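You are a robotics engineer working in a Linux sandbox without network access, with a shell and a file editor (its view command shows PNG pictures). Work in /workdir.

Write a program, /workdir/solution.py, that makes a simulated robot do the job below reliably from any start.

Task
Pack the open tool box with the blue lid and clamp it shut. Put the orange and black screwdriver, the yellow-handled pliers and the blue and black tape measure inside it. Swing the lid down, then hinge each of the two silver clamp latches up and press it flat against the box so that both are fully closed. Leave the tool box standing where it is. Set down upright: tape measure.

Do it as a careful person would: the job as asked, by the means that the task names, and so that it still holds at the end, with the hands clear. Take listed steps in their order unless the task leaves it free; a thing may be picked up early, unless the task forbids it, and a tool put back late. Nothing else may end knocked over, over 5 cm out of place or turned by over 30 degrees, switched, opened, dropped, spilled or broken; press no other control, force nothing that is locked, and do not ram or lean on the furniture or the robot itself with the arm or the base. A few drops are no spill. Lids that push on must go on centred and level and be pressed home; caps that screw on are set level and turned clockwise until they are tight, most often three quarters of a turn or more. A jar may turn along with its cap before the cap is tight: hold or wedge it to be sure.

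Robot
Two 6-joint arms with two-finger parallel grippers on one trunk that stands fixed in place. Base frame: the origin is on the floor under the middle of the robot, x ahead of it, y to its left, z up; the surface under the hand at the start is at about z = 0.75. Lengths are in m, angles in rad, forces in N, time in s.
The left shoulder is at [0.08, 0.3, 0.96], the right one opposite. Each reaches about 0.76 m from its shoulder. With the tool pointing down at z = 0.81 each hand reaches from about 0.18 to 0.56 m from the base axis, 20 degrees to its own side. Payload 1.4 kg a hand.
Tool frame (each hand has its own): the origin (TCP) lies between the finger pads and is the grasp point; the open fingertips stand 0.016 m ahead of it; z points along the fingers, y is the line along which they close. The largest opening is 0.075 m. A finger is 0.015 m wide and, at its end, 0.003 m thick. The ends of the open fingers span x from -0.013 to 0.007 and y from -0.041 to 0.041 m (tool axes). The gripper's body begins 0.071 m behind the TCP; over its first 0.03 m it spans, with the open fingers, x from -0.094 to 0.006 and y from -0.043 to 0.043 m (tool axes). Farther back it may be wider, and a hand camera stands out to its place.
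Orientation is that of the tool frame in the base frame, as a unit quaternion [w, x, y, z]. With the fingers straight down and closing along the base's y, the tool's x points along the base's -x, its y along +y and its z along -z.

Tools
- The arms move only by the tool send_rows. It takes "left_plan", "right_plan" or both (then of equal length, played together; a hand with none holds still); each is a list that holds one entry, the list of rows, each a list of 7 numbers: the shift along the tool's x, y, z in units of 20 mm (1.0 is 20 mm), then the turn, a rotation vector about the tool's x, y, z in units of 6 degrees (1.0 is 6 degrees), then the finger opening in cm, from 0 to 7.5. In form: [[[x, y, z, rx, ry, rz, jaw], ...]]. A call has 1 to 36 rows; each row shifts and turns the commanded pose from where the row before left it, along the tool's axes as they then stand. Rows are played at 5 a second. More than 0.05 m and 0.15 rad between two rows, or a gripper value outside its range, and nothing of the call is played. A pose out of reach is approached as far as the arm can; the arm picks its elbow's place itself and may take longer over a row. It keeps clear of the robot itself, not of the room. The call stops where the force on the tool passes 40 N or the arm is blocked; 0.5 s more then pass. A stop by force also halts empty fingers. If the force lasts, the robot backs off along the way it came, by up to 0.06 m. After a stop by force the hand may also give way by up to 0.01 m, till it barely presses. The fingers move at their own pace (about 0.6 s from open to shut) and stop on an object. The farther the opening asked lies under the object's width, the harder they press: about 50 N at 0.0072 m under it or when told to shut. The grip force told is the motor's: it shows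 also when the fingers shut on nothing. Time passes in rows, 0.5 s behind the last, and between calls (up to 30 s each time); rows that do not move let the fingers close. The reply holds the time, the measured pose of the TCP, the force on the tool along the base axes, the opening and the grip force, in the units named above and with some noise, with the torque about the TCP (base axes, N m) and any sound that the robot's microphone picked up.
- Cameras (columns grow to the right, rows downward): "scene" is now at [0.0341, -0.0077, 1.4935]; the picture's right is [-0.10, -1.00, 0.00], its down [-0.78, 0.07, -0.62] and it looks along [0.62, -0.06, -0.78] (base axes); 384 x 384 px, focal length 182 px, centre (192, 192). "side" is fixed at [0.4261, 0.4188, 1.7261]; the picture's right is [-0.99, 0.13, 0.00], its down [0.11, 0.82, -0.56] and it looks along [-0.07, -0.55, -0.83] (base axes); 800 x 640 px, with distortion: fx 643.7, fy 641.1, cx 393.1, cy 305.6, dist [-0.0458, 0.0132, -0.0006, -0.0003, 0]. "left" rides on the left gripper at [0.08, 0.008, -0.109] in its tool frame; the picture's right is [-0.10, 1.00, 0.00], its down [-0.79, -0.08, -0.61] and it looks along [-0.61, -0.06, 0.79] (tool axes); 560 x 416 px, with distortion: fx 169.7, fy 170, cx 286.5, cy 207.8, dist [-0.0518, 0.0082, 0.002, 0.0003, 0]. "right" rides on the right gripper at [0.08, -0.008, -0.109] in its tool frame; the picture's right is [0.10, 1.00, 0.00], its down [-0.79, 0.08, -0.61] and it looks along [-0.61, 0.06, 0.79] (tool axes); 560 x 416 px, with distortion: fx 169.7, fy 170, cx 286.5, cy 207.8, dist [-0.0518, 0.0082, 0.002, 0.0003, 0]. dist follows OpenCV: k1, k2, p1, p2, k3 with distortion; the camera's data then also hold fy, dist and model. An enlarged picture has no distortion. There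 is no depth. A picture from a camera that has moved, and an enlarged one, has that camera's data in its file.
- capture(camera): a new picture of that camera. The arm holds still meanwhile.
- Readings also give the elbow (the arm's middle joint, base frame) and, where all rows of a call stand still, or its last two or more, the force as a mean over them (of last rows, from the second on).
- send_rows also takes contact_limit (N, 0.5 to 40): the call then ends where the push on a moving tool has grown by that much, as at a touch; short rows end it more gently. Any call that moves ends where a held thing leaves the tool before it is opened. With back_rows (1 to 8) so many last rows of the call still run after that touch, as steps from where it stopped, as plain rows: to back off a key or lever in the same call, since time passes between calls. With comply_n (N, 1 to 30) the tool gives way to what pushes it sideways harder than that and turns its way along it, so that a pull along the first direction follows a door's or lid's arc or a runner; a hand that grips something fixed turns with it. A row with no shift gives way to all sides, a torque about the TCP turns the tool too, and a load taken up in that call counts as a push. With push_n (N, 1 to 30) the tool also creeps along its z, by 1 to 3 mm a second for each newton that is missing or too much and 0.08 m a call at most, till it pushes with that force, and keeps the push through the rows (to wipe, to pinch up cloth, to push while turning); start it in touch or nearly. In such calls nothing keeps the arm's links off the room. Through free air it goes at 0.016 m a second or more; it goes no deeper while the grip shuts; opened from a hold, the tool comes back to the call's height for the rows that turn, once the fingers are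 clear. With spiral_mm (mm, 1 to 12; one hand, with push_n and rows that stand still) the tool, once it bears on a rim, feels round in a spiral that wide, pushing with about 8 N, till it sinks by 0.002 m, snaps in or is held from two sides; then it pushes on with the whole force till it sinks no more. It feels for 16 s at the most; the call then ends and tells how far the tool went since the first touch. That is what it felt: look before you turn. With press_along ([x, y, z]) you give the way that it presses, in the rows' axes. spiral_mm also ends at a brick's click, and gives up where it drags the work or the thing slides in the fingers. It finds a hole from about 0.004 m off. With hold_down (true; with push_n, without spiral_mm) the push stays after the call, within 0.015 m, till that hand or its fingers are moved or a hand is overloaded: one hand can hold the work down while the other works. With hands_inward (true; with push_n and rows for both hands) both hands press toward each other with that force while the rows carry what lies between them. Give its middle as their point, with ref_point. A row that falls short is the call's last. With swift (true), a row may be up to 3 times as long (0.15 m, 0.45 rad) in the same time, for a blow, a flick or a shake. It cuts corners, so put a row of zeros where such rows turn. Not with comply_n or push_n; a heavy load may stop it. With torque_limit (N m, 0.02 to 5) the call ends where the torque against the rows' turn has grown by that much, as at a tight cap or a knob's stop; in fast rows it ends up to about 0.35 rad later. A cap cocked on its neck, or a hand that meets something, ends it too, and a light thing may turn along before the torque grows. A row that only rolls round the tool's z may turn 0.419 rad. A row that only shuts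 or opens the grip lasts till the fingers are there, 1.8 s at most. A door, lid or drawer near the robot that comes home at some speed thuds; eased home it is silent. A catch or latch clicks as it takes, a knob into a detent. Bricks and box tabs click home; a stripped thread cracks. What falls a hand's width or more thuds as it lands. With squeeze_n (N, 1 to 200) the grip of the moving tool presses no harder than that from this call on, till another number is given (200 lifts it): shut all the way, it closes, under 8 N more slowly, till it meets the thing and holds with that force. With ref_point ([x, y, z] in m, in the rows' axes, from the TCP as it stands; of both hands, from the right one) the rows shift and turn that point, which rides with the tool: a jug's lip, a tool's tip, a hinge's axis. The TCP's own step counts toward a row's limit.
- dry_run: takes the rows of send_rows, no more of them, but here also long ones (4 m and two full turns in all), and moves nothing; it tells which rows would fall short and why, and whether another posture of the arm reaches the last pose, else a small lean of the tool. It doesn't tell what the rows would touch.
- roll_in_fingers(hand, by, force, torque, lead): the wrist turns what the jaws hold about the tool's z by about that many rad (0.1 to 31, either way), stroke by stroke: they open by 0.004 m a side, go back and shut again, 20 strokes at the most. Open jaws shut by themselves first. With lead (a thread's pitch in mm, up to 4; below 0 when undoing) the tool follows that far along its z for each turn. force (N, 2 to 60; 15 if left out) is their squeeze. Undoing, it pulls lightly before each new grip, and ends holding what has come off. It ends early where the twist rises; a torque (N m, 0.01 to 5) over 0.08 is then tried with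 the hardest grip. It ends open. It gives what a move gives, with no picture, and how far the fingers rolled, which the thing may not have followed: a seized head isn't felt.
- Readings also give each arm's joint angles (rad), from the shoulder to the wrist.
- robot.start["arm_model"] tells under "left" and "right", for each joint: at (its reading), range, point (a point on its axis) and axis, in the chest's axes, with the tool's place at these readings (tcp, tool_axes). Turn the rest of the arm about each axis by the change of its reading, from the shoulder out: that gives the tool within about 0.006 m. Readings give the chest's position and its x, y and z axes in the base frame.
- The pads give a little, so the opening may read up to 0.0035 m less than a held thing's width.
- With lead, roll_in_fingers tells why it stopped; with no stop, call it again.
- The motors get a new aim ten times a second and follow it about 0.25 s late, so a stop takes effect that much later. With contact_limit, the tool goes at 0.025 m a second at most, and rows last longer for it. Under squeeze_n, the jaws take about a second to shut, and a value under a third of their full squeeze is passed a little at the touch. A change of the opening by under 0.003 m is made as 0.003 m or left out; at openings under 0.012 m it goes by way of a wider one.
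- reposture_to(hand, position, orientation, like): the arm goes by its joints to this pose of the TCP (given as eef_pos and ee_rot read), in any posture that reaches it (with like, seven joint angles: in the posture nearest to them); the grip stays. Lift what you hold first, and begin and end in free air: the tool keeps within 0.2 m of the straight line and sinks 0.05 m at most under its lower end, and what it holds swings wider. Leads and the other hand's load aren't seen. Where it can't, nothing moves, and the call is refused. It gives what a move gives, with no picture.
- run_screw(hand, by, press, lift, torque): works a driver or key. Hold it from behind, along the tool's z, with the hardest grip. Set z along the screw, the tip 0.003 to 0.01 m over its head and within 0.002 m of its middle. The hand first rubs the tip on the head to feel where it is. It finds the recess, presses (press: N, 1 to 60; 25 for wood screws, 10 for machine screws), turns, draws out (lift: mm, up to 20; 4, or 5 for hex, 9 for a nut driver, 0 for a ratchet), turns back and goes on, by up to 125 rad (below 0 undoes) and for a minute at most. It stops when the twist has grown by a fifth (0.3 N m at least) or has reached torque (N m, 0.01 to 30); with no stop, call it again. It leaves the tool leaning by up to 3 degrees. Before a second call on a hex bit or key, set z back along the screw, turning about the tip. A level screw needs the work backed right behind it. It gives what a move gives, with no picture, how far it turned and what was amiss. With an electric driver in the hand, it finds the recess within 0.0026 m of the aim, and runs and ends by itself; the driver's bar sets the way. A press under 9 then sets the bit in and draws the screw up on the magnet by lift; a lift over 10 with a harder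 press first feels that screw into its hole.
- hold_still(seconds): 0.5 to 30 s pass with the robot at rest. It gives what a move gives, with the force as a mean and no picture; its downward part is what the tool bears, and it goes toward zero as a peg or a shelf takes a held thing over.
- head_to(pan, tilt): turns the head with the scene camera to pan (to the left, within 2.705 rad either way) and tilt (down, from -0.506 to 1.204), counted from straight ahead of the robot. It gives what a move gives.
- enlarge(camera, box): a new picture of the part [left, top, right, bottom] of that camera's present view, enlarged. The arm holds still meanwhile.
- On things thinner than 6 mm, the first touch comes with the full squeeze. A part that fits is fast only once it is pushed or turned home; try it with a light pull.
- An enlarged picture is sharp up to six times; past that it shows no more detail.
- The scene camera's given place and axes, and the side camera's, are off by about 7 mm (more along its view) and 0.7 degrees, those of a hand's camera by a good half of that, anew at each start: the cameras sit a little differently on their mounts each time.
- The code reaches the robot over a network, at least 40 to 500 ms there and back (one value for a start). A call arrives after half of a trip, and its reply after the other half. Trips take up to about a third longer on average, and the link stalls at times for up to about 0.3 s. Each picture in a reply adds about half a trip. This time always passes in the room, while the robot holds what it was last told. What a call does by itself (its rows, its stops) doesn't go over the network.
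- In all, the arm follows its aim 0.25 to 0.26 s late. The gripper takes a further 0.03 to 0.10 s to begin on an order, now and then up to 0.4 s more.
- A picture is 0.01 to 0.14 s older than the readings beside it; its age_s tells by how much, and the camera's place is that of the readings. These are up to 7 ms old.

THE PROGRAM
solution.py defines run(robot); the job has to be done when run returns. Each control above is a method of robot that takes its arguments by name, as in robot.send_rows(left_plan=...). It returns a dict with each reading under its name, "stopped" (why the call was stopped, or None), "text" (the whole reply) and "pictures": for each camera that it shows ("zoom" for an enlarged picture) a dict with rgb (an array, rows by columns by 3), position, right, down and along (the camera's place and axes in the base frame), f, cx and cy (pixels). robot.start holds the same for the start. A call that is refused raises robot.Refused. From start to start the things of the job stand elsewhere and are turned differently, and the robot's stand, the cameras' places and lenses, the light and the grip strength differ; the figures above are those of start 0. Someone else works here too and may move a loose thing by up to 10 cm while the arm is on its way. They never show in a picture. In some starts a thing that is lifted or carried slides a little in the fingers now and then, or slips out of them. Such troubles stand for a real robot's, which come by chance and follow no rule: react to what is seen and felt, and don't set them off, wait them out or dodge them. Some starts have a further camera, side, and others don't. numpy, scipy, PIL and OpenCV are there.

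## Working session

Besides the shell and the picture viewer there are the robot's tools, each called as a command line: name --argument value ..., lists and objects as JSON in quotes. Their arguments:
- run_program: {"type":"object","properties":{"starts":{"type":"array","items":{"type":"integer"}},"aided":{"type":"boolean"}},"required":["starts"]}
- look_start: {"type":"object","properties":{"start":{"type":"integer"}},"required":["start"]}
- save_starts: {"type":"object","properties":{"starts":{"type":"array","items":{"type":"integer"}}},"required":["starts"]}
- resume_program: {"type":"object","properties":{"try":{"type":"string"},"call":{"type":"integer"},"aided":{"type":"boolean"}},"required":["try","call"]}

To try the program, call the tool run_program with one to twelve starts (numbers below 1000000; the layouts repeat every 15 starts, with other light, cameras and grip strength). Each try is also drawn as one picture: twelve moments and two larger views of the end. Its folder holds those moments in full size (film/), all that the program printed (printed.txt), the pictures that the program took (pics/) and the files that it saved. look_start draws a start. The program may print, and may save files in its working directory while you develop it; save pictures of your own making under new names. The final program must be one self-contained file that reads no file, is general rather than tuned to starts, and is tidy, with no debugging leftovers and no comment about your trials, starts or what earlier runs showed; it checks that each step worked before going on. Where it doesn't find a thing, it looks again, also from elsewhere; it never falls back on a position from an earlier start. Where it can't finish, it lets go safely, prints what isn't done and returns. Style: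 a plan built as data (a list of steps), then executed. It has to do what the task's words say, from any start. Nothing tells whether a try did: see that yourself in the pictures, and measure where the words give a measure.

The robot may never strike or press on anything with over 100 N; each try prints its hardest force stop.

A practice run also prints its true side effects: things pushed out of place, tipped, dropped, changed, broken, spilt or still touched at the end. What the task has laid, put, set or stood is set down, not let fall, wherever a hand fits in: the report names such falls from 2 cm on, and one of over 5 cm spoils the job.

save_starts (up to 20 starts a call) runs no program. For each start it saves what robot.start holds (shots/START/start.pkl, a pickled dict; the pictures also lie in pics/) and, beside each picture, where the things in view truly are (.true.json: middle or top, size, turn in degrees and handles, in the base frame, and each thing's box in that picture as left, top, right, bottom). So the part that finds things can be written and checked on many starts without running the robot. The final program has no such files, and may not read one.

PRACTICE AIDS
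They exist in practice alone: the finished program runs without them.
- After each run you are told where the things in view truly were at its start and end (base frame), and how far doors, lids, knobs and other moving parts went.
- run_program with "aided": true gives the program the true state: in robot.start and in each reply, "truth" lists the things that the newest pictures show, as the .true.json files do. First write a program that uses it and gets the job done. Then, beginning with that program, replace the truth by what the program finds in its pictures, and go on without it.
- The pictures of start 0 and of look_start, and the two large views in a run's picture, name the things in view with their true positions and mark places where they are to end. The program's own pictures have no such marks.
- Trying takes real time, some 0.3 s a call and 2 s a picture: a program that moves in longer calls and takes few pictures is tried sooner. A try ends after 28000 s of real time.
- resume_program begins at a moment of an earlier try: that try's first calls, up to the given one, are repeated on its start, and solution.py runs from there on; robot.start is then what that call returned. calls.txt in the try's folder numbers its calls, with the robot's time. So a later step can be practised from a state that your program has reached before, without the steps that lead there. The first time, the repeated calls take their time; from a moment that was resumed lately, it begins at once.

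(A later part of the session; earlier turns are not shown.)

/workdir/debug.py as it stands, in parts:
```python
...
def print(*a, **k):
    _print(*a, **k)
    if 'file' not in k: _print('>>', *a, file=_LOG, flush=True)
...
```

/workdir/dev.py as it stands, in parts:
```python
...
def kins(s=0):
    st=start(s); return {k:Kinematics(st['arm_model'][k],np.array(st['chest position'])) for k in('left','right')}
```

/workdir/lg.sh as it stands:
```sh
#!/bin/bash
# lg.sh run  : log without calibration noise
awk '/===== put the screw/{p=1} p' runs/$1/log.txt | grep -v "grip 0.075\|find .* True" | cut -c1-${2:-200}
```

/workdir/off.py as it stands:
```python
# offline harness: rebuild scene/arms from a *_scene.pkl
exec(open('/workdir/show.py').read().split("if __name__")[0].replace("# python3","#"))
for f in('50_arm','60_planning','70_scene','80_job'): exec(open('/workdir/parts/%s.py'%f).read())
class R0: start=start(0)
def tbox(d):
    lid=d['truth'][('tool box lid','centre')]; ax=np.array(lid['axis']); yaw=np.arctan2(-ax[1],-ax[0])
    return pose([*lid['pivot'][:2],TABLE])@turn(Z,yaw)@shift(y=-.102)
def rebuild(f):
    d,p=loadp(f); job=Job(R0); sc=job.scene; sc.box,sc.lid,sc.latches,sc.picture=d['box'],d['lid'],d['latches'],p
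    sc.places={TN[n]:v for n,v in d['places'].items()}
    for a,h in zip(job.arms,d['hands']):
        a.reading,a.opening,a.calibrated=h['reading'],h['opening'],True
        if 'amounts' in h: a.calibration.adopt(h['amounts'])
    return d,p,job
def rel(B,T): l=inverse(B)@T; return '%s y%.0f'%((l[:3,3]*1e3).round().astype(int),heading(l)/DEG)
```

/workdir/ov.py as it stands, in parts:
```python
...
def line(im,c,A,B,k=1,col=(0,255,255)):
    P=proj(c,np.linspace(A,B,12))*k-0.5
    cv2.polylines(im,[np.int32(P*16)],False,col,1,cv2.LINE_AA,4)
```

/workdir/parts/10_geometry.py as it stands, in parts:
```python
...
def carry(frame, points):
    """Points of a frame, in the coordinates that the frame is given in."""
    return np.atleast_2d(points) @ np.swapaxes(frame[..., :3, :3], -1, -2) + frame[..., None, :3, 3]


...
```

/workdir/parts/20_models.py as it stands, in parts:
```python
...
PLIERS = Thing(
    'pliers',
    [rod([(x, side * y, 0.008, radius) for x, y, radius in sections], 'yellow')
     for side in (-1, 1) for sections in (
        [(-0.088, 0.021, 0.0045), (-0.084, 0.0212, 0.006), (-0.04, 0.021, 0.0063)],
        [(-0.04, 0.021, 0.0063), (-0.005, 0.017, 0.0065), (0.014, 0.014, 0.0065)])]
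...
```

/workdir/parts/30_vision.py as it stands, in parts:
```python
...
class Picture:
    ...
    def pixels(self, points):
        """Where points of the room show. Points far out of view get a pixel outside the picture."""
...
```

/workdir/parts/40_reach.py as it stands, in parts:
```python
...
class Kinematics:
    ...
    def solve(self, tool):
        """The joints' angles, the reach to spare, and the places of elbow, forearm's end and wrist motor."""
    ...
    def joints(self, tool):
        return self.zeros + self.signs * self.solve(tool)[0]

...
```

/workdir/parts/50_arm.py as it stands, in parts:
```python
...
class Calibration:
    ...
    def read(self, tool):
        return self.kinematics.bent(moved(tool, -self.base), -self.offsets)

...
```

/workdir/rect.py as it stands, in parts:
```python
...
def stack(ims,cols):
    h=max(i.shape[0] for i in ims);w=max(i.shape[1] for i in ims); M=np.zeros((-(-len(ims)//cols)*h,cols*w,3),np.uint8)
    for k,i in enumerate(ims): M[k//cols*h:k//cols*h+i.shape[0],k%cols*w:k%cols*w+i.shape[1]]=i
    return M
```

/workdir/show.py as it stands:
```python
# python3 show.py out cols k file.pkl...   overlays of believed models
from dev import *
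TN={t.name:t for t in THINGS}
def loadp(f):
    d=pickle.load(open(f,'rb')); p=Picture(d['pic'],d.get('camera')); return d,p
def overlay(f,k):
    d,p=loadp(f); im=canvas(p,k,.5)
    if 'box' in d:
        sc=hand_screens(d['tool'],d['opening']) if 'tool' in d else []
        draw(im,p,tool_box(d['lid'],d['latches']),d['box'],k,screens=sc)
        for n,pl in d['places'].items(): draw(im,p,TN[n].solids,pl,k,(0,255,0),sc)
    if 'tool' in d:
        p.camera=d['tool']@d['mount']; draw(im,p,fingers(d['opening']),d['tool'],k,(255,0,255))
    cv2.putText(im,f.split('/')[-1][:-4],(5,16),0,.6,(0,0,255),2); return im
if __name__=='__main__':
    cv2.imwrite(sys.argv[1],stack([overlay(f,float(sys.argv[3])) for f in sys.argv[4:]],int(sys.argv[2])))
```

```bash
cd /workdir && cat dev.py; ls runs/020_start7 runs/020_start12; ls
```

```text
import pickle,glob,json,sys,time
for _f in ('10_geometry','20_models','30_vision','40_reach'): exec(open('/workdir/parts/%s.py'%_f).read())
from rect import stack
np.set_printoptions(precision=4,suppress=True,linewidth=200)
def load(f):
    d=pickle.load(open(f,'rb')); return d['pic'],d['state']
def tool(st,side):
    w,x,y,z=st[side+'_ee_rot']; return pose(st[side+'_eef_pos'],Rotation.from_quat([x,y,z,w]).as_matrix())
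def canvas(pic,k=2,g=.6): return cv2.resize((255*np.clip(pic.rgb[:,:,::-1]*.75,0,1)**g).astype(np.uint8),None,fx=k,fy=k,interpolation=cv2.INTER_CUBIC)
def draw(im,pic,solids,frame,k=2,col=(0,255,255),screens=()):
    for s,p,w in visible_outline(pic,solids,frame,screens,3/pic.focal[0]):
        for q in (pic.pixels(carry(frame,p))+.5)*k-.5: cv2.circle(im,(int(q[0]*16),int(q[1]*16)),14,col,-1,cv2.LINE_AA,4)
    return im
def planar(x,y,yaw,z=TABLE): return shift(x,y,z)@turn(Z,yaw*DEG)
def dd(a,b):
    s,r=difference(a,b); return 'mm %s deg %s'%((s*1e3).round(1),(r/DEG).round(1))
LAY={0:(.552,-.198),1:(.587,-.092),3:(.622,-.057),5:(.622,-.127),6:(.516,-.163)}
def start(s): return pickle.load(open('/workdir/shots/%d/start.pkl'%s,'rb'))
def kins(s=0):
    st=start(s); return {k:Kinematics(st['arm_model'][k],np.array(st['chest position'])) for k in('left','right')}
runs/020_start12:
001_scene.pkl
002_scene.pkl
003_scene.pkl
004_learn.pkl
005_learn.pkl
006_learn.pkl
007_learn.pkl
008_learn.pkl
009_learn.pkl
010_learn.pkl
011_scene.pkl
012_scene.pkl
013_learn.pkl
014_learn.pkl
015_learn.pkl
016_learn.pkl
017_learn.pkl
018_learn.pkl
019_learn.pkl
020_scene.pkl
021_scene.pkl
022_sight.pkl
023_sight.pkl
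024_scene.pkl
025_sight.pkl
026_sight.pkl
027_sight.pkl
028_sight.pkl
029_scene.pkl
030_sight.pkl
031_sight.pkl
032_sight.pkl
033_sight.pkl
034_scene.pkl
035_sight.pkl
036_sight.pkl
037_scene.pkl
038_sight.pkl
039_sight.pkl
040_sight.pkl
041_sight.pkl
042_sight.pkl
043_sight.pkl
044_sight.pkl
045_sight.pkl
046_sight.pkl
047_sight.pkl
048_sight.pkl
049_sight.pkl
050_sight.pkl
051_sight.pkl
052_sight.pkl
053_sight.pkl
054_sight.pkl
calls.txt
film
film.png
log.txt
pics
printed.txt
solution.py

runs/020_start7:
001_scene.pkl
002_scene.pkl
003_scene.pkl
004_learn.pkl
005_learn.pkl
006_learn.pkl
007_learn.pkl
008_learn.pkl
009_learn.pkl
010_learn.pkl
011_scene.pkl
012_scene.pkl
013_learn.pkl
014_learn.pkl
015_learn.pkl
016_learn.pkl
017_learn.pkl
018_learn.pkl
019_learn.pkl
020_scene.pkl
021_scene.pkl
022_sight.pkl
023_sight.pkl
024_sight.pkl
025_sight.pkl
026_scene.pkl
027_sight.pkl
028_sight.pkl
029_sight.pkl
030_sight.pkl
031_scene.pkl
032_sight.pkl
033_sight.pkl
034_scene.pkl
035_sight.pkl
036_scene.pkl
037_sight.pkl
038_scene.pkl
039_scene.pkl
040_sight.pkl
041_scene.pkl
calls.txt
film
film.png
log.txt
pics
printed.txt
solution.py
__pycache__
brief.py
build.sh
bundle.py
cal.py
debug.py
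dev.py
lg.sh
mont.py
off.py
ov.py
parts
pics
rect.py
runs
shots
show.py
show_truth.py
solution.py
src
start0
sub.py
t.py
t2.py
t3.py
t4.py
t5.py
t6.py
t7.py
tile.py
v
```

```bash
cd /workdir && export OMP_NUM_THREADS=1 OPENBLAS_NUM_THREADS=1; python3 show.py v/a.png 2 1.6 runs/020_start7/028_sight.pkl runs/020_start7/029_sight.pkl runs/020_start7/032_sight.pkl runs/020_start7/033_sight.pkl; grep -n "find pliers" runs/020_start7/log.txt runs/020_start12/log.txt
```

```text
runs/020_start7/log.txt:9:[8 8s]   find pliers True sup 0.92 n 77 [-229  194    0] y-89
runs/020_start7/log.txt:14:[9 8s]   find pliers True sup 0.95 n 76 [-230  195    0] y-89
runs/020_start7/log.txt:28:[27 73s]   find pliers True sup 0.92 n 77 [-230  195    0] y-89
runs/020_start7/log.txt:33:[28 73s]   find pliers True sup 0.94 n 77 [-230  195    0] y-89
runs/020_start7/log.txt:47:[47 134s]   find pliers True sup 0.92 n 77 [-230  195    0] y-89
runs/020_start7/log.txt:52:[48 134s]   find pliers True sup 0.95 n 76 [-230  195    0] y-89
runs/020_start7/log.txt:69:[81 187s]   find pliers True sup 0.93 n 76 [-230  195    0] y-89
runs/020_start7/log.txt:85:[118 247s]   find pliers True sup 0.49 n 100 [-257 -186    0] y124
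runs/020_start7/log.txt:98:[135 296s]   find pliers True sup 0.54 n 39 [ 195 -388    0] y21
runs/020_start7/log.txt:106:[140 315s]   find pliers True None
runs/020_start7/log.txt:114:[145 335s]   find pliers False None
runs/020_start7/log.txt:119:[146 335s]   find pliers True sup 0.62 n 32 [ 197 -399    0] y-163
runs/020_start7/log.txt:127:[151 355s]   find pliers True sup 0.62 n 32 [ 196 -397    0] y-164
runs/020_start12/log.txt:9:[8 8s]   find pliers True sup 0.91 n 76 [-228  193    0] y-89
runs/020_start12/log.txt:14:[9 8s]   find pliers True sup 0.91 n 76 [-228  193    0] y-89
runs/020_start12/log.txt:28:[30 84s]   find pliers True sup 0.91 n 76 [-228  193    0] y-89
runs/020_start12/log.txt:33:[31 84s]   find pliers True sup 0.91 n 76 [-228  193    0] y-89
runs/020_start12/log.txt:47:[49 150s]   find pliers True sup 0.91 n 76 [-228  193    0] y-89
runs/020_start12/log.txt:52:[50 150s]   find pliers True sup 0.91 n 76 [-228  193    0] y-89
runs/020_start12/log.txt:63:[58 171s]   find pliers True sup 0.91 n 76 [-228  193    0] y-89
runs/020_start12/log.txt:79:[93 227s]   find pliers True sup 0.91 n 76 [-228  193    0] y-89
runs/020_start12/log.txt:95:[132 291s]   find pliers True sup 0.49 n 102 [-242 -243    0] y162
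runs/020_start12/log.txt:108:[152 328s]   find pliers True sup 0.49 n 108 [-167 -261    0] y-10
```

View /workdir/v/a.png

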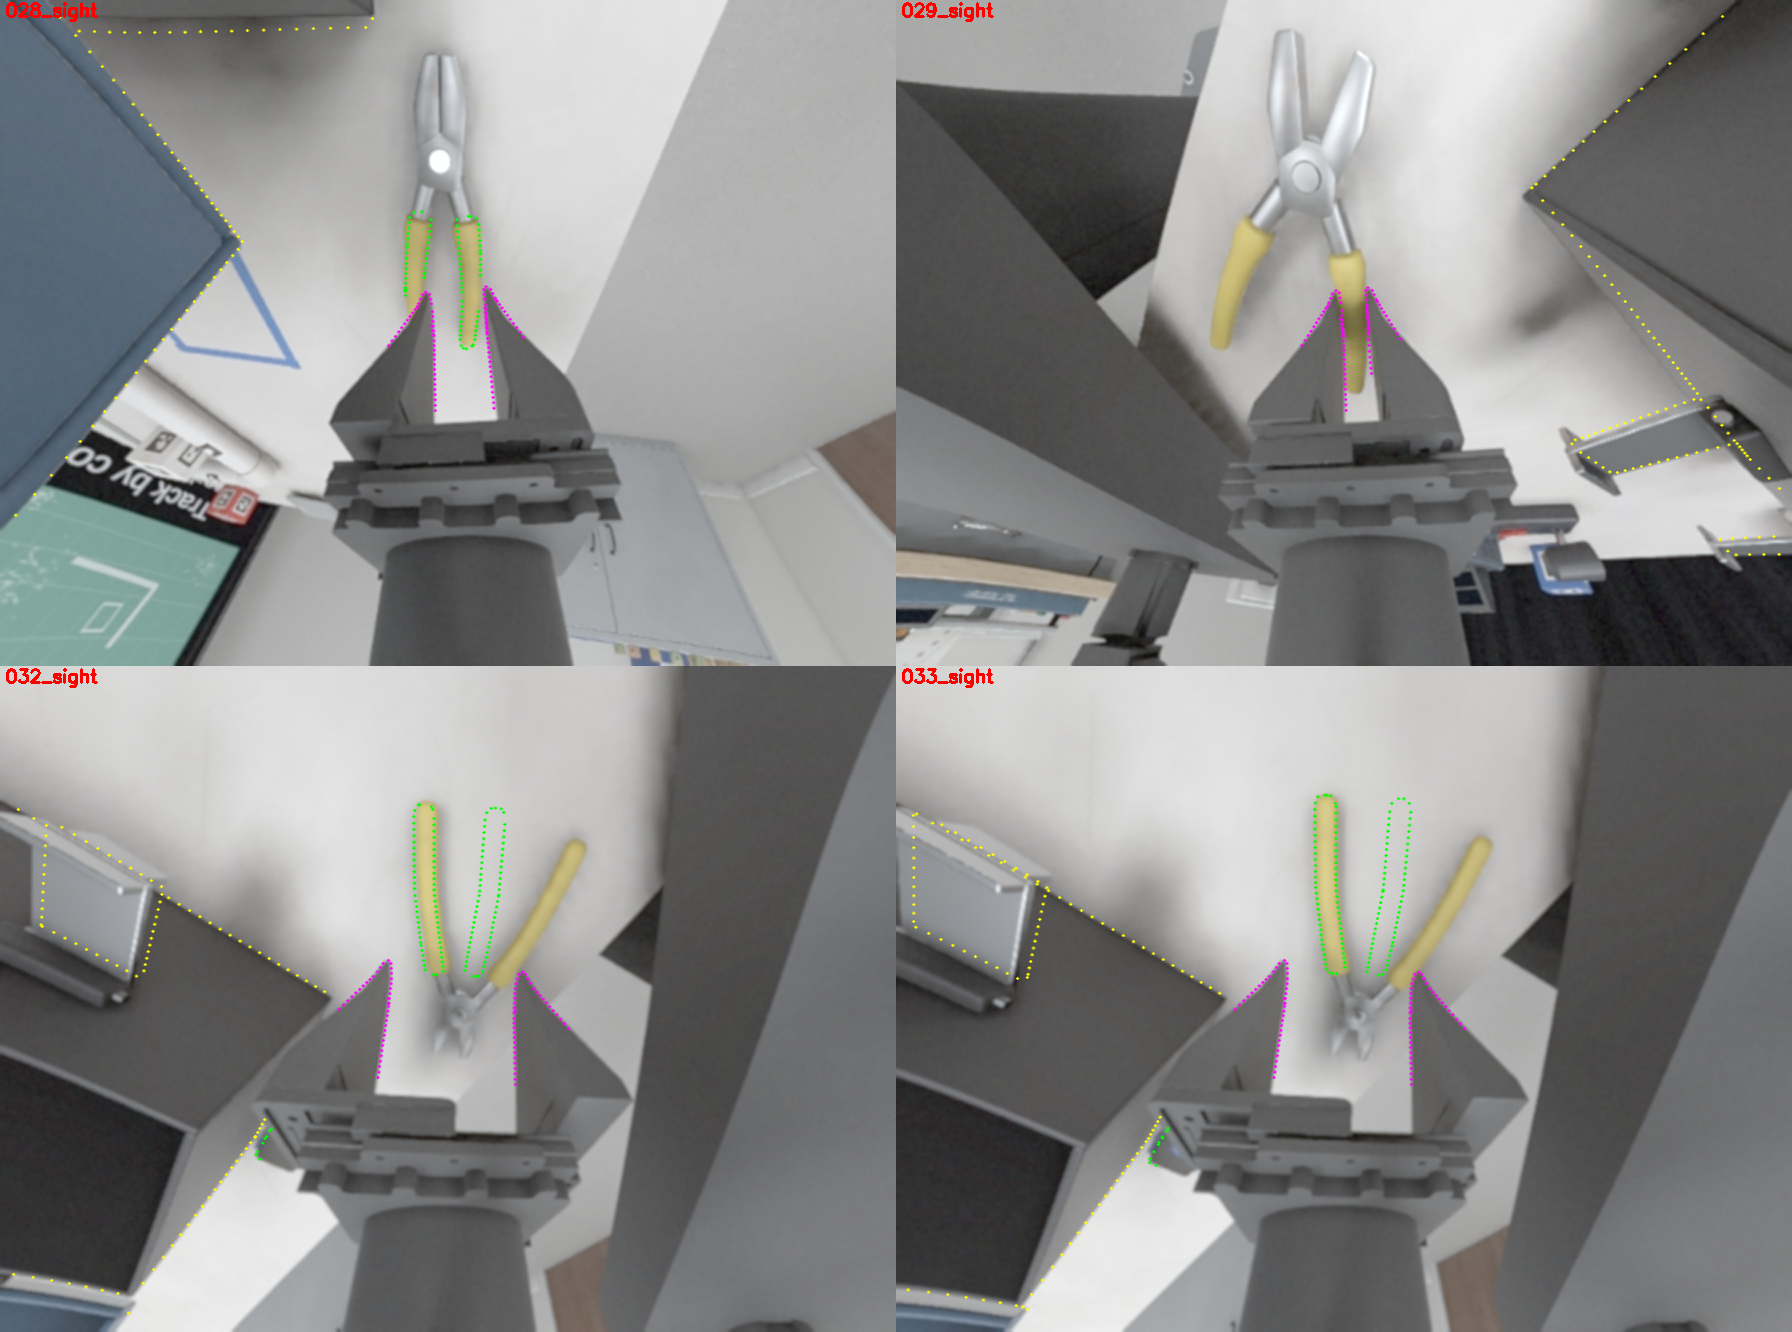

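```bash
cd /workdir && ./lg.sh 020_start0 250 | head -50; python3 show.py v/a.png 2 1.5 runs/020_start0/02[2-5]_*.pkl
```

```text
[47 128s] ===== put the screwdriver in the box
[47 128s] PLAN screwdriver grip 0 right rating 1.19 z [-0.64 -0.33 -0.7 ] y [ 0.3  -0.94  0.17] rest [108  29   4] y171
[49 136s] 022_sight.pkl right sup 0.76 n 92 err [ 1.5 -1.1 -1.9] [-0.1 -0.1 -0. ] 
[53 140s] 023_sight.pkl right sup 0.58 n 60 err [ 1.9  0.1 -4.1] [ 0.1 -0.2  0. ] 
[58 145s] TEXT stopped in row 1 (right hand): the force on the tool passed its limit at 40 N (the readings are from after the stop); the commanded pose is now the measured one
>> While trying to put the screwdriver in the box: the right arm stopped: stopped in row 1 (right hand): the force on the tool passed its limit at 40 N (the readings are from after the stop); the commanded pose is now the measured one.
[61 153s] 024_scene.pkl box [ 0.556 -0.183] -44.2 lid 105 
      TRUE box [ 0.552 -0.198] -45 | 105.0 | 90.0 | 90.0 | cros [-231 -201   15] y-90 t0 | plie [-238  199    8] y-90 t1 | tape [-231    0   33] y-90 t1
[61 153s] PLAN screwdriver grip 0 right rating 1.23 z [-0.62 -0.33 -0.72] y [ 0.29 -0.94  0.17] rest [105  41   4] y178
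[63 159s] 025_sight.pkl right sup 0.80 n 95 err [ 1.6 -1.6 -1.5] [-0. -0. -0.] 
[67 163s] 026_sight.pkl right sup 0.56 n 55 err [ 1.3  1.  -4.1] [ 0.  -0.2  0. ] 
[76 172s]   lowered mm [0.5 0.2 2.4] deg [ 1.6 -0.  -0.8] aim-read [ -2.   1. -10.]
[77 173s] TEXT stopped in row 1 (right hand): the force on the tool passed its limit at 40 N (the readings are from after the stop); the commanded pose is now the measured one
>> While trying to put the screwdriver in the box: the right arm stopped: stopped in row 1 (right hand): the force on the tool passed its limit at 40 N (the readings are from after the stop); the commanded pose is now the measured one.
[78 175s]   grip 0 200 -> 0.0319
[83 179s]   lowered mm [ 5.1  8.  -3. ] deg [ 5.7 -1.   0. ] aim-read [ -5.  -8. -17.]
[84 180s] TEXT stopped in row 1 (right hand): the force on the tool passed its limit at 40 N (the readings are from after the stop); the commanded pose is now the measured one
>> While trying to put the screwdriver in the box: the right arm stopped: stopped in row 1 (right hand): the force on the tool passed its limit at 40 N (the readings are from after the stop); the commanded pose is now the measured one.
>> While trying to put the screwdriver in the box: the screwdriver is nowhere to be seen.
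[87 188s] 027_scene.pkl box [ 0.556 -0.184] -44.1 lid 105 
      TRUE box [ 0.552 -0.198] -45 | 105.0 | 90.0 | 90.0 | cros [-220 -187   15] y-76 t0 | plie [-238  199    8] y-90 t1 | tape [-231    0   33] y-90 t1
[87 188s] PLAN screwdriver grip 0 right rating 1.15 z [-0.63 -0.11 -0.77] y [ 0.11 -0.99  0.05] rest [101  47   4] y-175
[89 194s] 028_sight.pkl right sup 0.76 n 78 err [ 2.6 -0.5 -2.9] [-0.1  0.   0. ] 
[92 197s] 029_sight.pkl right sup 0.57 n 56 err [ 2.2 -1.2 -3.5] [ 0.  -0.2  0. ] 
>> While trying to put the screwdriver in the box: the screwdriver is not where it was.
[95 204s] 030_scene.pkl box [ 0.556 -0.184] -44.1 lid 105 
      TRUE box [ 0.552 -0.198] -45 | 105.0 | 90.0 | 90.0 | cros [-293 -157   15] y-76 t0 | plie [-238  199    8] y-90 t1 | tape [-231    0   33] y-90 t1
[95 204s] PLAN screwdriver grip 0 right rating 1.35 z [-0.32 -0.14 -0.94] y [ 0.2  -0.98  0.07] rest [100  35   4] y169
[97 212s] 031_sight.pkl right sup 0.70 n 44 err [ 0.7  1.9 -3.5] [-0.1  0.1  0.1] 
[101 215s] 032_sight.pkl right sup 0.64 n 39 err [ 2.9 -1.  -3.1] [-0.1  0.2 -0. ] 
[110 224s]   lowered mm [1.2 0.2 2. ] deg [ 0.1 -0.1  0.2] aim-read [-4. -0. -5.]
[111 227s]   grip 0 12 -> 0.0349
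[112 228s]   grip 0 200 -> 0.0342
[115 237s] 033_sight.pkl right sup 0.87 n 47 err [ 1.8  2.3 -0.8] [ 0.2 -0.1 -0. ] INHAND off [-12.   9.   5.] tilt 9 vs 15 yaw 120 vs 126
[119 240s] 034_sight.pkl right sup 0.00 n 0 err [0. 0. 0.] [0. 0. 0.] INHAND off [-12.   6.   4.] tilt 10 vs 16 yaw 120 vs 125
[129 249s]   lowered mm [ 1.2 -0.1  5.2] deg [ 0.  -0.3 -0. ] aim-read [ -4.   6. -10.]
[130 251s]   grip 0.049 200 -> 0.0493
[134 260s] 035_scene.pkl box [ 0.556 -0.183] -44.2 lid 105 
      TRUE box [ 0.552 -0.198] -45 | 105.0 | 90.0 | 90.0 | cros [53 59 19] y169 t22 | plie [-238  199    8] y-90 t1 | tape [-231    0   33] y-90 t1
[134 260s] ===== put the pliers in the box
[134 260s] PLAN pliers grip 2 left rating 1.31 z [-0.14  0.25 -0.96] y [-0.13 -0.96 -0.23] rest [-260 -161    0] y137
[136 273s] 036_sight.pkl left sup 1.00 n 37 err [ 2.4 -1.1  3. ] [ 0.2 -0.   0.1] 
[140 277s] 037_sight.pkl left sup 0.92 n 36 err [ 1.  -1.6  2.1] [-0.1  0.2  0.1] 
[149 285s]   lowered mm [-1.9 -0.1  0.6] deg [ 0.2  0.  -0.6] aim-read [ -5.  -4. -18.]
[150 288s]   grip 0 12 -> 0.0158
[151 289s]   grip 0 200 -> 0.0151
[154 298s] 038_sight.pkl left sup 0.41 n 32 err [0. 0. 0.] [0. 0. 0.] INHAND off [-15.  -5.  -2.] tilt 9 vs 7 yaw 95 vs 92
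[158 301s] 039_sight.pkl left sup 0.36 n 39 err [0. 0. 0.] [0. 0. 0.] INHAND off [-15.  -3.  -3.] tilt 8 vs 5 yaw 96 vs 93
[166 308s]   lowered mm [-0.4  0.4  2.4] deg [-0.   0.1  0.1] aim-read [-6. -4. -9.]
[167 310s]   grip 0.028 200 -> 0.0279
```

View /workdir/v/a.png

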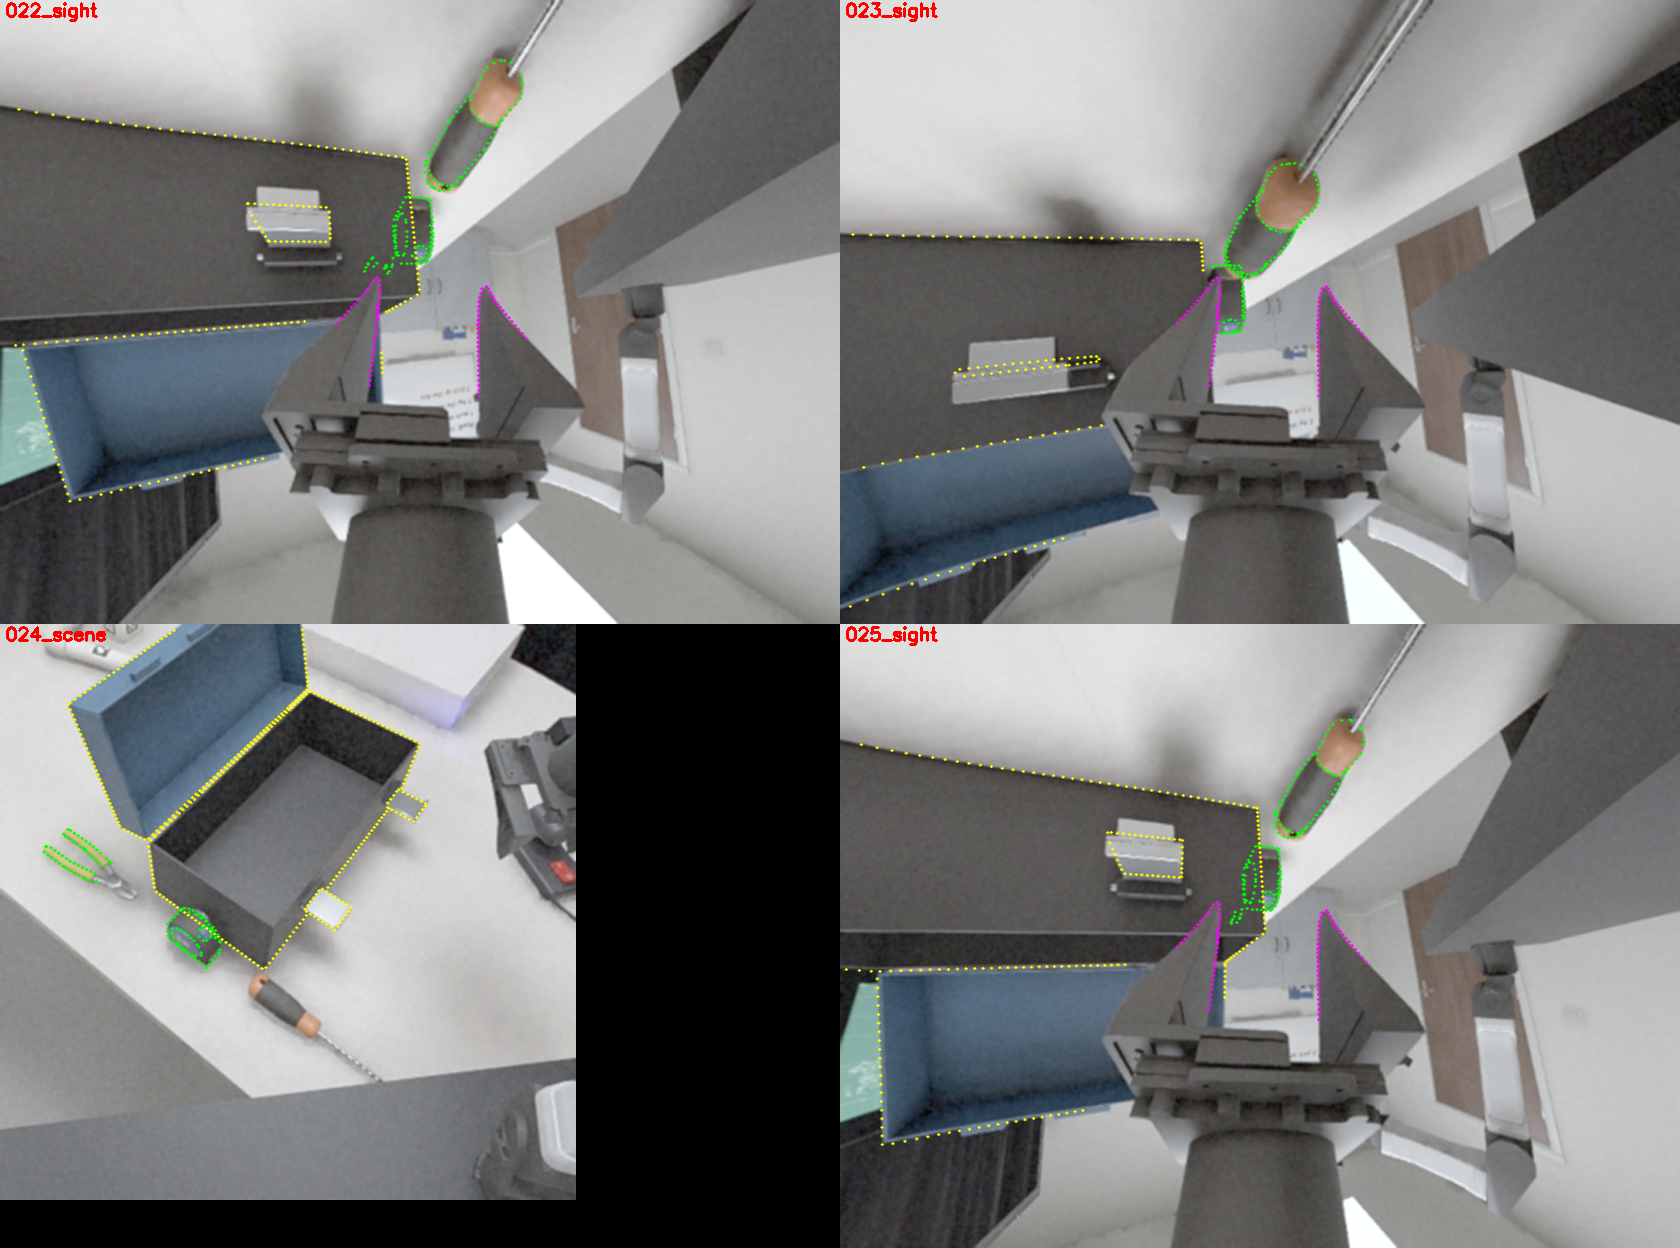

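```bash
cd /workdir && sed -n 50,86p runs/020_start0/calls.txt | cut -c1-260; cat > t8.py <<'E'
from off import *
for f in ['022_sight','023_sight','026_sight','029_sight','032_sight']:
    d,p=loadp('runs/020_start0/%s.pkl'%f); k=kins(0)['right']
    a,sp,pts=k.solve(d['reading'])
    print(f,'tool',d['reading'][:3,3],'joints',k.joints(d['reading']).round(2),'spare',sp.round(3),'wrist',carry(d['reading'],k.wrist)[0],'\n  elbow,end,motor',pts.round(3).tolist())
print(k.low,k.high,k.base,k.shoulder,k.upper,k.fore,k.link)
E
python3 t8.py
```

```text
50 137.0 s send_rows
51 138.8 s send_rows
52 139.7 s send_rows
53 139.9 s capture
54 141.2 s send_rows
55 142.0 s send_rows
56 142.9 s send_rows
57 143.7 s send_rows
58 144.8 s send_rows
59 151.2 s send_rows
60 152.6 s send_rows
61 152.8 s enlarge
62 159.2 s send_rows
63 159.4 s capture
64 160.5 s send_rows
65 162.3 s send_rows
66 163.2 s send_rows
67 163.4 s capture
68 164.8 s send_rows
69 165.6 s send_rows
70 166.5 s send_rows
71 167.3 s send_rows
72 168.2 s send_rows
73 169.2 s send_rows
74 170.0 s send_rows
75 170.9 s send_rows
76 171.7 s send_rows
77 173.2 s send_rows
78 174.9 s send_rows
79 175.8 s send_rows
80 176.6 s send_rows
81 177.5 s send_rows
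82 178.4 s send_rows
83 179.2 s send_rows
84 180.1 s send_rows
85 186.0 s send_rows
86 187.5 s send_rows
022_sight tool [ 0.303  -0.19    0.8861] joints [ 0.06 -0.15  2.48  0.43  0.79 -0.76] spare 0.291 wrist [ 0.2866 -0.2863  1.0276] 
  elbow,end,motor [[0.04, -0.301, 1.221], [0.259, -0.288, 1.096], [0.351, -0.282, 1.054]]
023_sight tool [ 0.2775 -0.152   0.8082] joints [ 0.28  0.03  2.73 -0.13  0.93 -0.51] spare 0.35 wrist [ 0.2637 -0.2418  0.9542] 
  elbow,end,motor [[0.088, -0.292, 1.224], [0.229, -0.252, 1.019], [0.322, -0.225, 0.988]]
026_sight tool [ 0.2744 -0.1528  0.8071] joints [ 0.29  0.03  2.71 -0.09  0.94 -0.52] spare 0.347 wrist [ 0.2641 -0.2395  0.9552] 
  elbow,end,motor [[0.088, -0.292, 1.224], [0.231, -0.249, 1.021], [0.323, -0.222, 0.988]]
029_sight tool [ 0.2722 -0.1597  0.8067] joints [ 0.35 -0.03  2.74 -0.06  1.06 -0.59] spare 0.352 wrist [ 0.2525 -0.2304  0.9622] 
  elbow,end,motor [[0.071, -0.296, 1.224], [0.219, -0.242, 1.027], [0.31, -0.209, 0.996]]
032_sight tool [ 0.2546 -0.0766  0.8113] joints [ 0.78  0.22  2.3   0.35  1.35 -0.37] spare 0.25 wrist [ 0.2657 -0.0959  0.9818] 
  elbow,end,motor [[0.116, -0.245, 1.217], [0.251, -0.11, 1.053], [0.314, -0.048, 1.001]]
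[-2.5831 -1.5359  0.0349 -1.5359  0.0349 -2.0595] [3.0194 2.0595 3.0543 1.5359 3.1067 2.0595] [ 0.0601 -0.3001  0.96  ] 0.020000249998437525 0.2639932196098983 0.2522022997516081 0.07398879038076052
```

```bash
cd /workdir && cat > solution.py <<'E'
import numpy as np
from scipy.spatial.transform import Rotation
np.set_printoptions(precision=1,suppress=True,linewidth=200)
def run(robot):
    r=robot.hold_still(seconds=.5)
    def show(t,r):
        print(t,(np.array(r['right_eef_pos'])*1e3).round(1),np.array(r['right_ft_force']),np.round(r['right_moment'],2).tolist(),np.round(r['right_joint angles'],3).tolist(),r['stopped'])
    show('0',r); w,x,y,z=r['right_ee_rot']; R=Rotation.from_quat([x,y,z,w]).as_matrix()
    for k in range(16):
        d=R.T@[0,0,-.004]/.02
        r=robot.send_rows(right_plan=[[[*d,0,0,0,6.0]]]); show(str(-4*k-4),r)
        if r['stopped']: break
    robot.capture(camera='scene'); robot.capture(camera='right')
    try: robot.enlarge(camera='side',box=[400,300,700,600])
    except Exception as e: print(e)
E
ls runs/020_start0/; head -3 runs/020_start0/printed.txt
```

```text
001_scene.pkl
002_scene.pkl
003_scene.pkl
004_learn.pkl
005_learn.pkl
006_learn.pkl
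007_learn.pkl
008_learn.pkl
009_learn.pkl
010_learn.pkl
011_scene.pkl
012_scene.pkl
013_learn.pkl
014_learn.pkl
015_learn.pkl
016_learn.pkl
017_learn.pkl
018_learn.pkl
019_learn.pkl
020_scene.pkl
021_scene.pkl
022_sight.pkl
023_sight.pkl
024_scene.pkl
025_sight.pkl
026_sight.pkl
027_scene.pkl
028_sight.pkl
029_sight.pkl
030_scene.pkl
031_sight.pkl
032_sight.pkl
033_sight.pkl
034_sight.pkl
035_scene.pkl
036_sight.pkl
037_sight.pkl
038_sight.pkl
039_sight.pkl
040_scene.pkl
041_sight.pkl
042_sight.pkl
043_sight.pkl
044_sight.pkl
045_scene.pkl
046_sight.pkl
047_sight.pkl
048_sight.pkl
049_sight.pkl
050_scene.pkl
051_sight.pkl
052_sight.pkl
053_scene.pkl
054_sight.pkl
055_sight.pkl
056_scene.pkl
057_sight.pkl
058_sight.pkl
059_scene.pkl
060_sight.pkl
061_sight.pkl
062_scene.pkl
063_sight.pkl
064_sight.pkl
065_scene.pkl
calls.txt
film
film.png
log.txt
pics
printed.txt
solution.py
While trying to put the screwdriver in the box: the right arm stopped: stopped in row 1 (right hand): the force on the tool passed its limit at 40 N (the readings are from after the stop); the commanded pose is now the measured one.
While trying to put the screwdriver in the box: the right arm stopped: stopped in row 1 (right hand): the force on the tool passed its limit at 40 N (the readings are from after the stop); the commanded pose is now the measured one.
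While trying to put the screwdriver in the box: the right arm stopped: stopped in row 1 (right hand): the force on the tool passed its limit at 40 N (the readings are from after the stop); the commanded pose is now the measured one.
```

resume_program --try "020_start0" --call 53 --aided true

```text
start 0: the program ran to its end; ended at 154 s after 18 calls; force stops 1, the hardest at 48 N; side effects: none; picture: runs/021_start0/film.png
truly, at the start (base frame, m): cross screwdriver middle [0.247, -0.177, 0.765], turned -135.0 degrees; tool box top [0.552, -0.198, 0.754], turned -45.0 degrees; pliers middle [0.524, 0.111, 0.758], turned -135.0 degrees; tape measure middle [0.389, -0.035, 0.783], turned -135.0 degrees; tool box lid middle [0.671, -0.078, 0.965], turned to 105.0 degrees (shut 0.0, open 105.0); left tool box latch middle [0.377, -0.214, 0.832], turned to 90.0 degrees (shut 0.0, open 90.0); right tool box latch middle [0.535, -0.373, 0.832], turned to 90.0 degrees (shut 0.0, open 90.0); tool box middle [0.548, -0.201, 0.811], turned -45.0 degrees; test lamp switch middle [0.428, -0.585, 0.779], turned to 7.0 degrees (shut -7.0, open 7.0); violet test lamp middle [0.46, -0.582, 0.792], turned 97.0 degrees; violet test lamp cord middle [0.18, -0.65, 0.756]
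truly, at the end (base frame, m): cross screwdriver middle [0.247, -0.177, 0.765], turned -135.0 degrees; tool box top [0.552, -0.198, 0.754], turned -45.0 degrees; pliers middle [0.524, 0.111, 0.758], turned -135.0 degrees; tape measure middle [0.389, -0.035, 0.783], turned -135.0 degrees; tool box lid middle [0.671, -0.078, 0.965], turned to 105.0 degrees (shut 0.0, open 105.0); left tool box latch middle [0.377, -0.214, 0.832], turned to 90.0 degrees (shut 0.0, open 90.0); right tool box latch middle [0.535, -0.373, 0.832], turned to 90.0 degrees (shut 0.0, open 90.0); tool box middle [0.548, -0.201, 0.811], turned -45.0 degrees
truly, parts that move: tool box lid turns from 0 (shut) to 105 (open) degrees: 105 at the start, 105 to 105 on the way, 105 at the end; left tool box latch turns from 0 (shut) to 90 (open) degrees: 90 at the start, 90 to 90 on the way, 90 at the end; right tool box latch turns from 0 (shut) to 90 (open) degrees: 90 at the start, 90 to 90 on the way, 90 at the end; test lamp switch turns from -7 (shut) to 7 (open) degrees: 7 at the start, 7 to 7 on the way, 7 at the end
0 [ 277.6 -151.2  808.3] [ 0.1 -0.6  1.2] [-0.03, 0.06, -0.01] [0.281, 0.035, 0.0, 2.726, -0.131, 0.927, -0.508] None
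-4 [ 277.4 -151.   803.9] [-0.1  0.4  1.6] [0.0, 0.06, 0.0] [0.281, 0.056, 0.0, 2.735, -0.162, 0.927, -0.51] None
-8 [ 277.9 -150.6  799.4] [ 0.6 -0.5  2. ] [-0.02, 0.06, 0.01] [0.283, 0.08, 0.0, 2.738, -0.192, 0.927, -0.508] None
-12 [ 277.9 -151.   795.7] [ 0.  -0.2  2.8] [-0.01, 0.05, 0.01] [0.283, 0.101, 0.0, 2.742, -0.216, 0.927, -0.51] None
-16 [ 278.  -151.7  791. ] [0.9 1.8 2.3] [-0.09, 0.07, -0.04] [0.279, 0.127, 0.0, 2.747, -0.244, 0.927, -0.51] None
-20 [ 278.1 -151.5  787. ] [1.8 2.6 0.6] [-0.06, 0.02, -0.08] [0.279, 0.148, 0.0, 2.751, -0.271, 0.927, -0.511] None
-24 [ 278.5 -151.3  782.9] [0.2 0.8 2.4] [-0.05, 0.05, -0.04] [0.279, 0.173, 0.0, 2.752, -0.298, 0.927, -0.511] None
-28 [ 277.5 -151.9  778.8] [ 0.8 -0.2  2.1] [-0.04, 0.12, 0.0] [0.279, 0.195, 0.0, 2.759, -0.325, 0.927, -0.511] None
-32 [ 277.3 -151.4  775.2] [ 0.3 -0.5  2.5] [-0.06, 0.07, -0.03] [0.281, 0.216, 0.0, 2.763, -0.353, 0.927, -0.51] None
-36 [ 277.4 -151.3  771.2] [ 0.4 -0.3  2.5] [-0.05, 0.06, -0.01] [0.281, 0.241, 0.0, 2.765, -0.377, 0.927, -0.51] None
-40 [ 277.8 -151.6  768.2] [-1.3  0.1  4.3] [-0.16, -0.03, -0.08] [0.278, 0.262, 0.0, 2.765, -0.396, 0.925, -0.511] None
-44 [ 277.1 -150.8  768. ] [-5.7 -5.2 15.9] [-0.34, -0.42, -0.24] [0.272, 0.269, 0.0, 2.775, -0.424, 0.911, -0.51] None
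-48 [ 277.4 -151.2  767.8] [-9.4 -8.2 23.5] [-0.54, -0.72, -0.45] [0.262, 0.278, 0.0, 2.782, -0.447, 0.895, -0.511] None
-52 [ 277.4 -151.6  766.9] [-15.1 -12.   29.3] [-0.65, -1.06, -0.61] [0.255, 0.288, 0.0, 2.787, -0.464, 0.883, -0.511] None
-56 [ 276.8 -151.4  768.4] [-1.1 -1.5  3.7] [0.02, 0.05, 0.02] [0.248, 0.284, 0.0, 2.789, -0.463, 0.869, -0.506] stopped in row 1 (right hand): the force on the tool passed its limit at 48 N (the readings are from after the stop); the commanded pose is now the measured one
```

```bash
cd /workdir && export OMP_NUM_THREADS=1 OPENBLAS_NUM_THREADS=1
cat > t8.py <<'E'
from off import *
ims=[]
for f in ['020_start7/028_sight','020_start7/033_sight','020_start12/036_sight','020_start0/037_sight']:
    d,p=loadp('runs/%s.pkl'%f); T=d['places']['pliers']
    xs,ys=np.meshgrid(np.arange(-.11,.11,.00025),np.arange(.09,-.09,-.00025))
    P=carry(T,np.c_[xs.ravel(),ys.ravel(),np.full(xs.size,.008)]).reshape(xs.shape+(3,))
    im=(255*np.clip(p.read(p.rgb,p.pixels(P))[:,:,::-1]*.75,0,1)**.8).astype(np.uint8).copy()
    for x in np.arange(-.1,.101,.02): c=int((x+.11)/.00025); cv2.line(im,(c,0),(c,720),(0,0,255) if abs(x)<1e-6 else (255,150,0),1); cv2.putText(im,'%d'%round(x*1e3),(c+2,12),0,.45,(0,0,255))
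    for y in np.arange(-.08,.081,.02): c=int((.09-y)/.00025); cv2.line(im,(0,c),(880,c),(0,0,255) if abs(y)<1e-6 else (255,150,0),1)
    ims.append(im)
cv2.imwrite('v/a.png',stack(ims,2))
E
python3 t8.py
```

```text
(no output)
```

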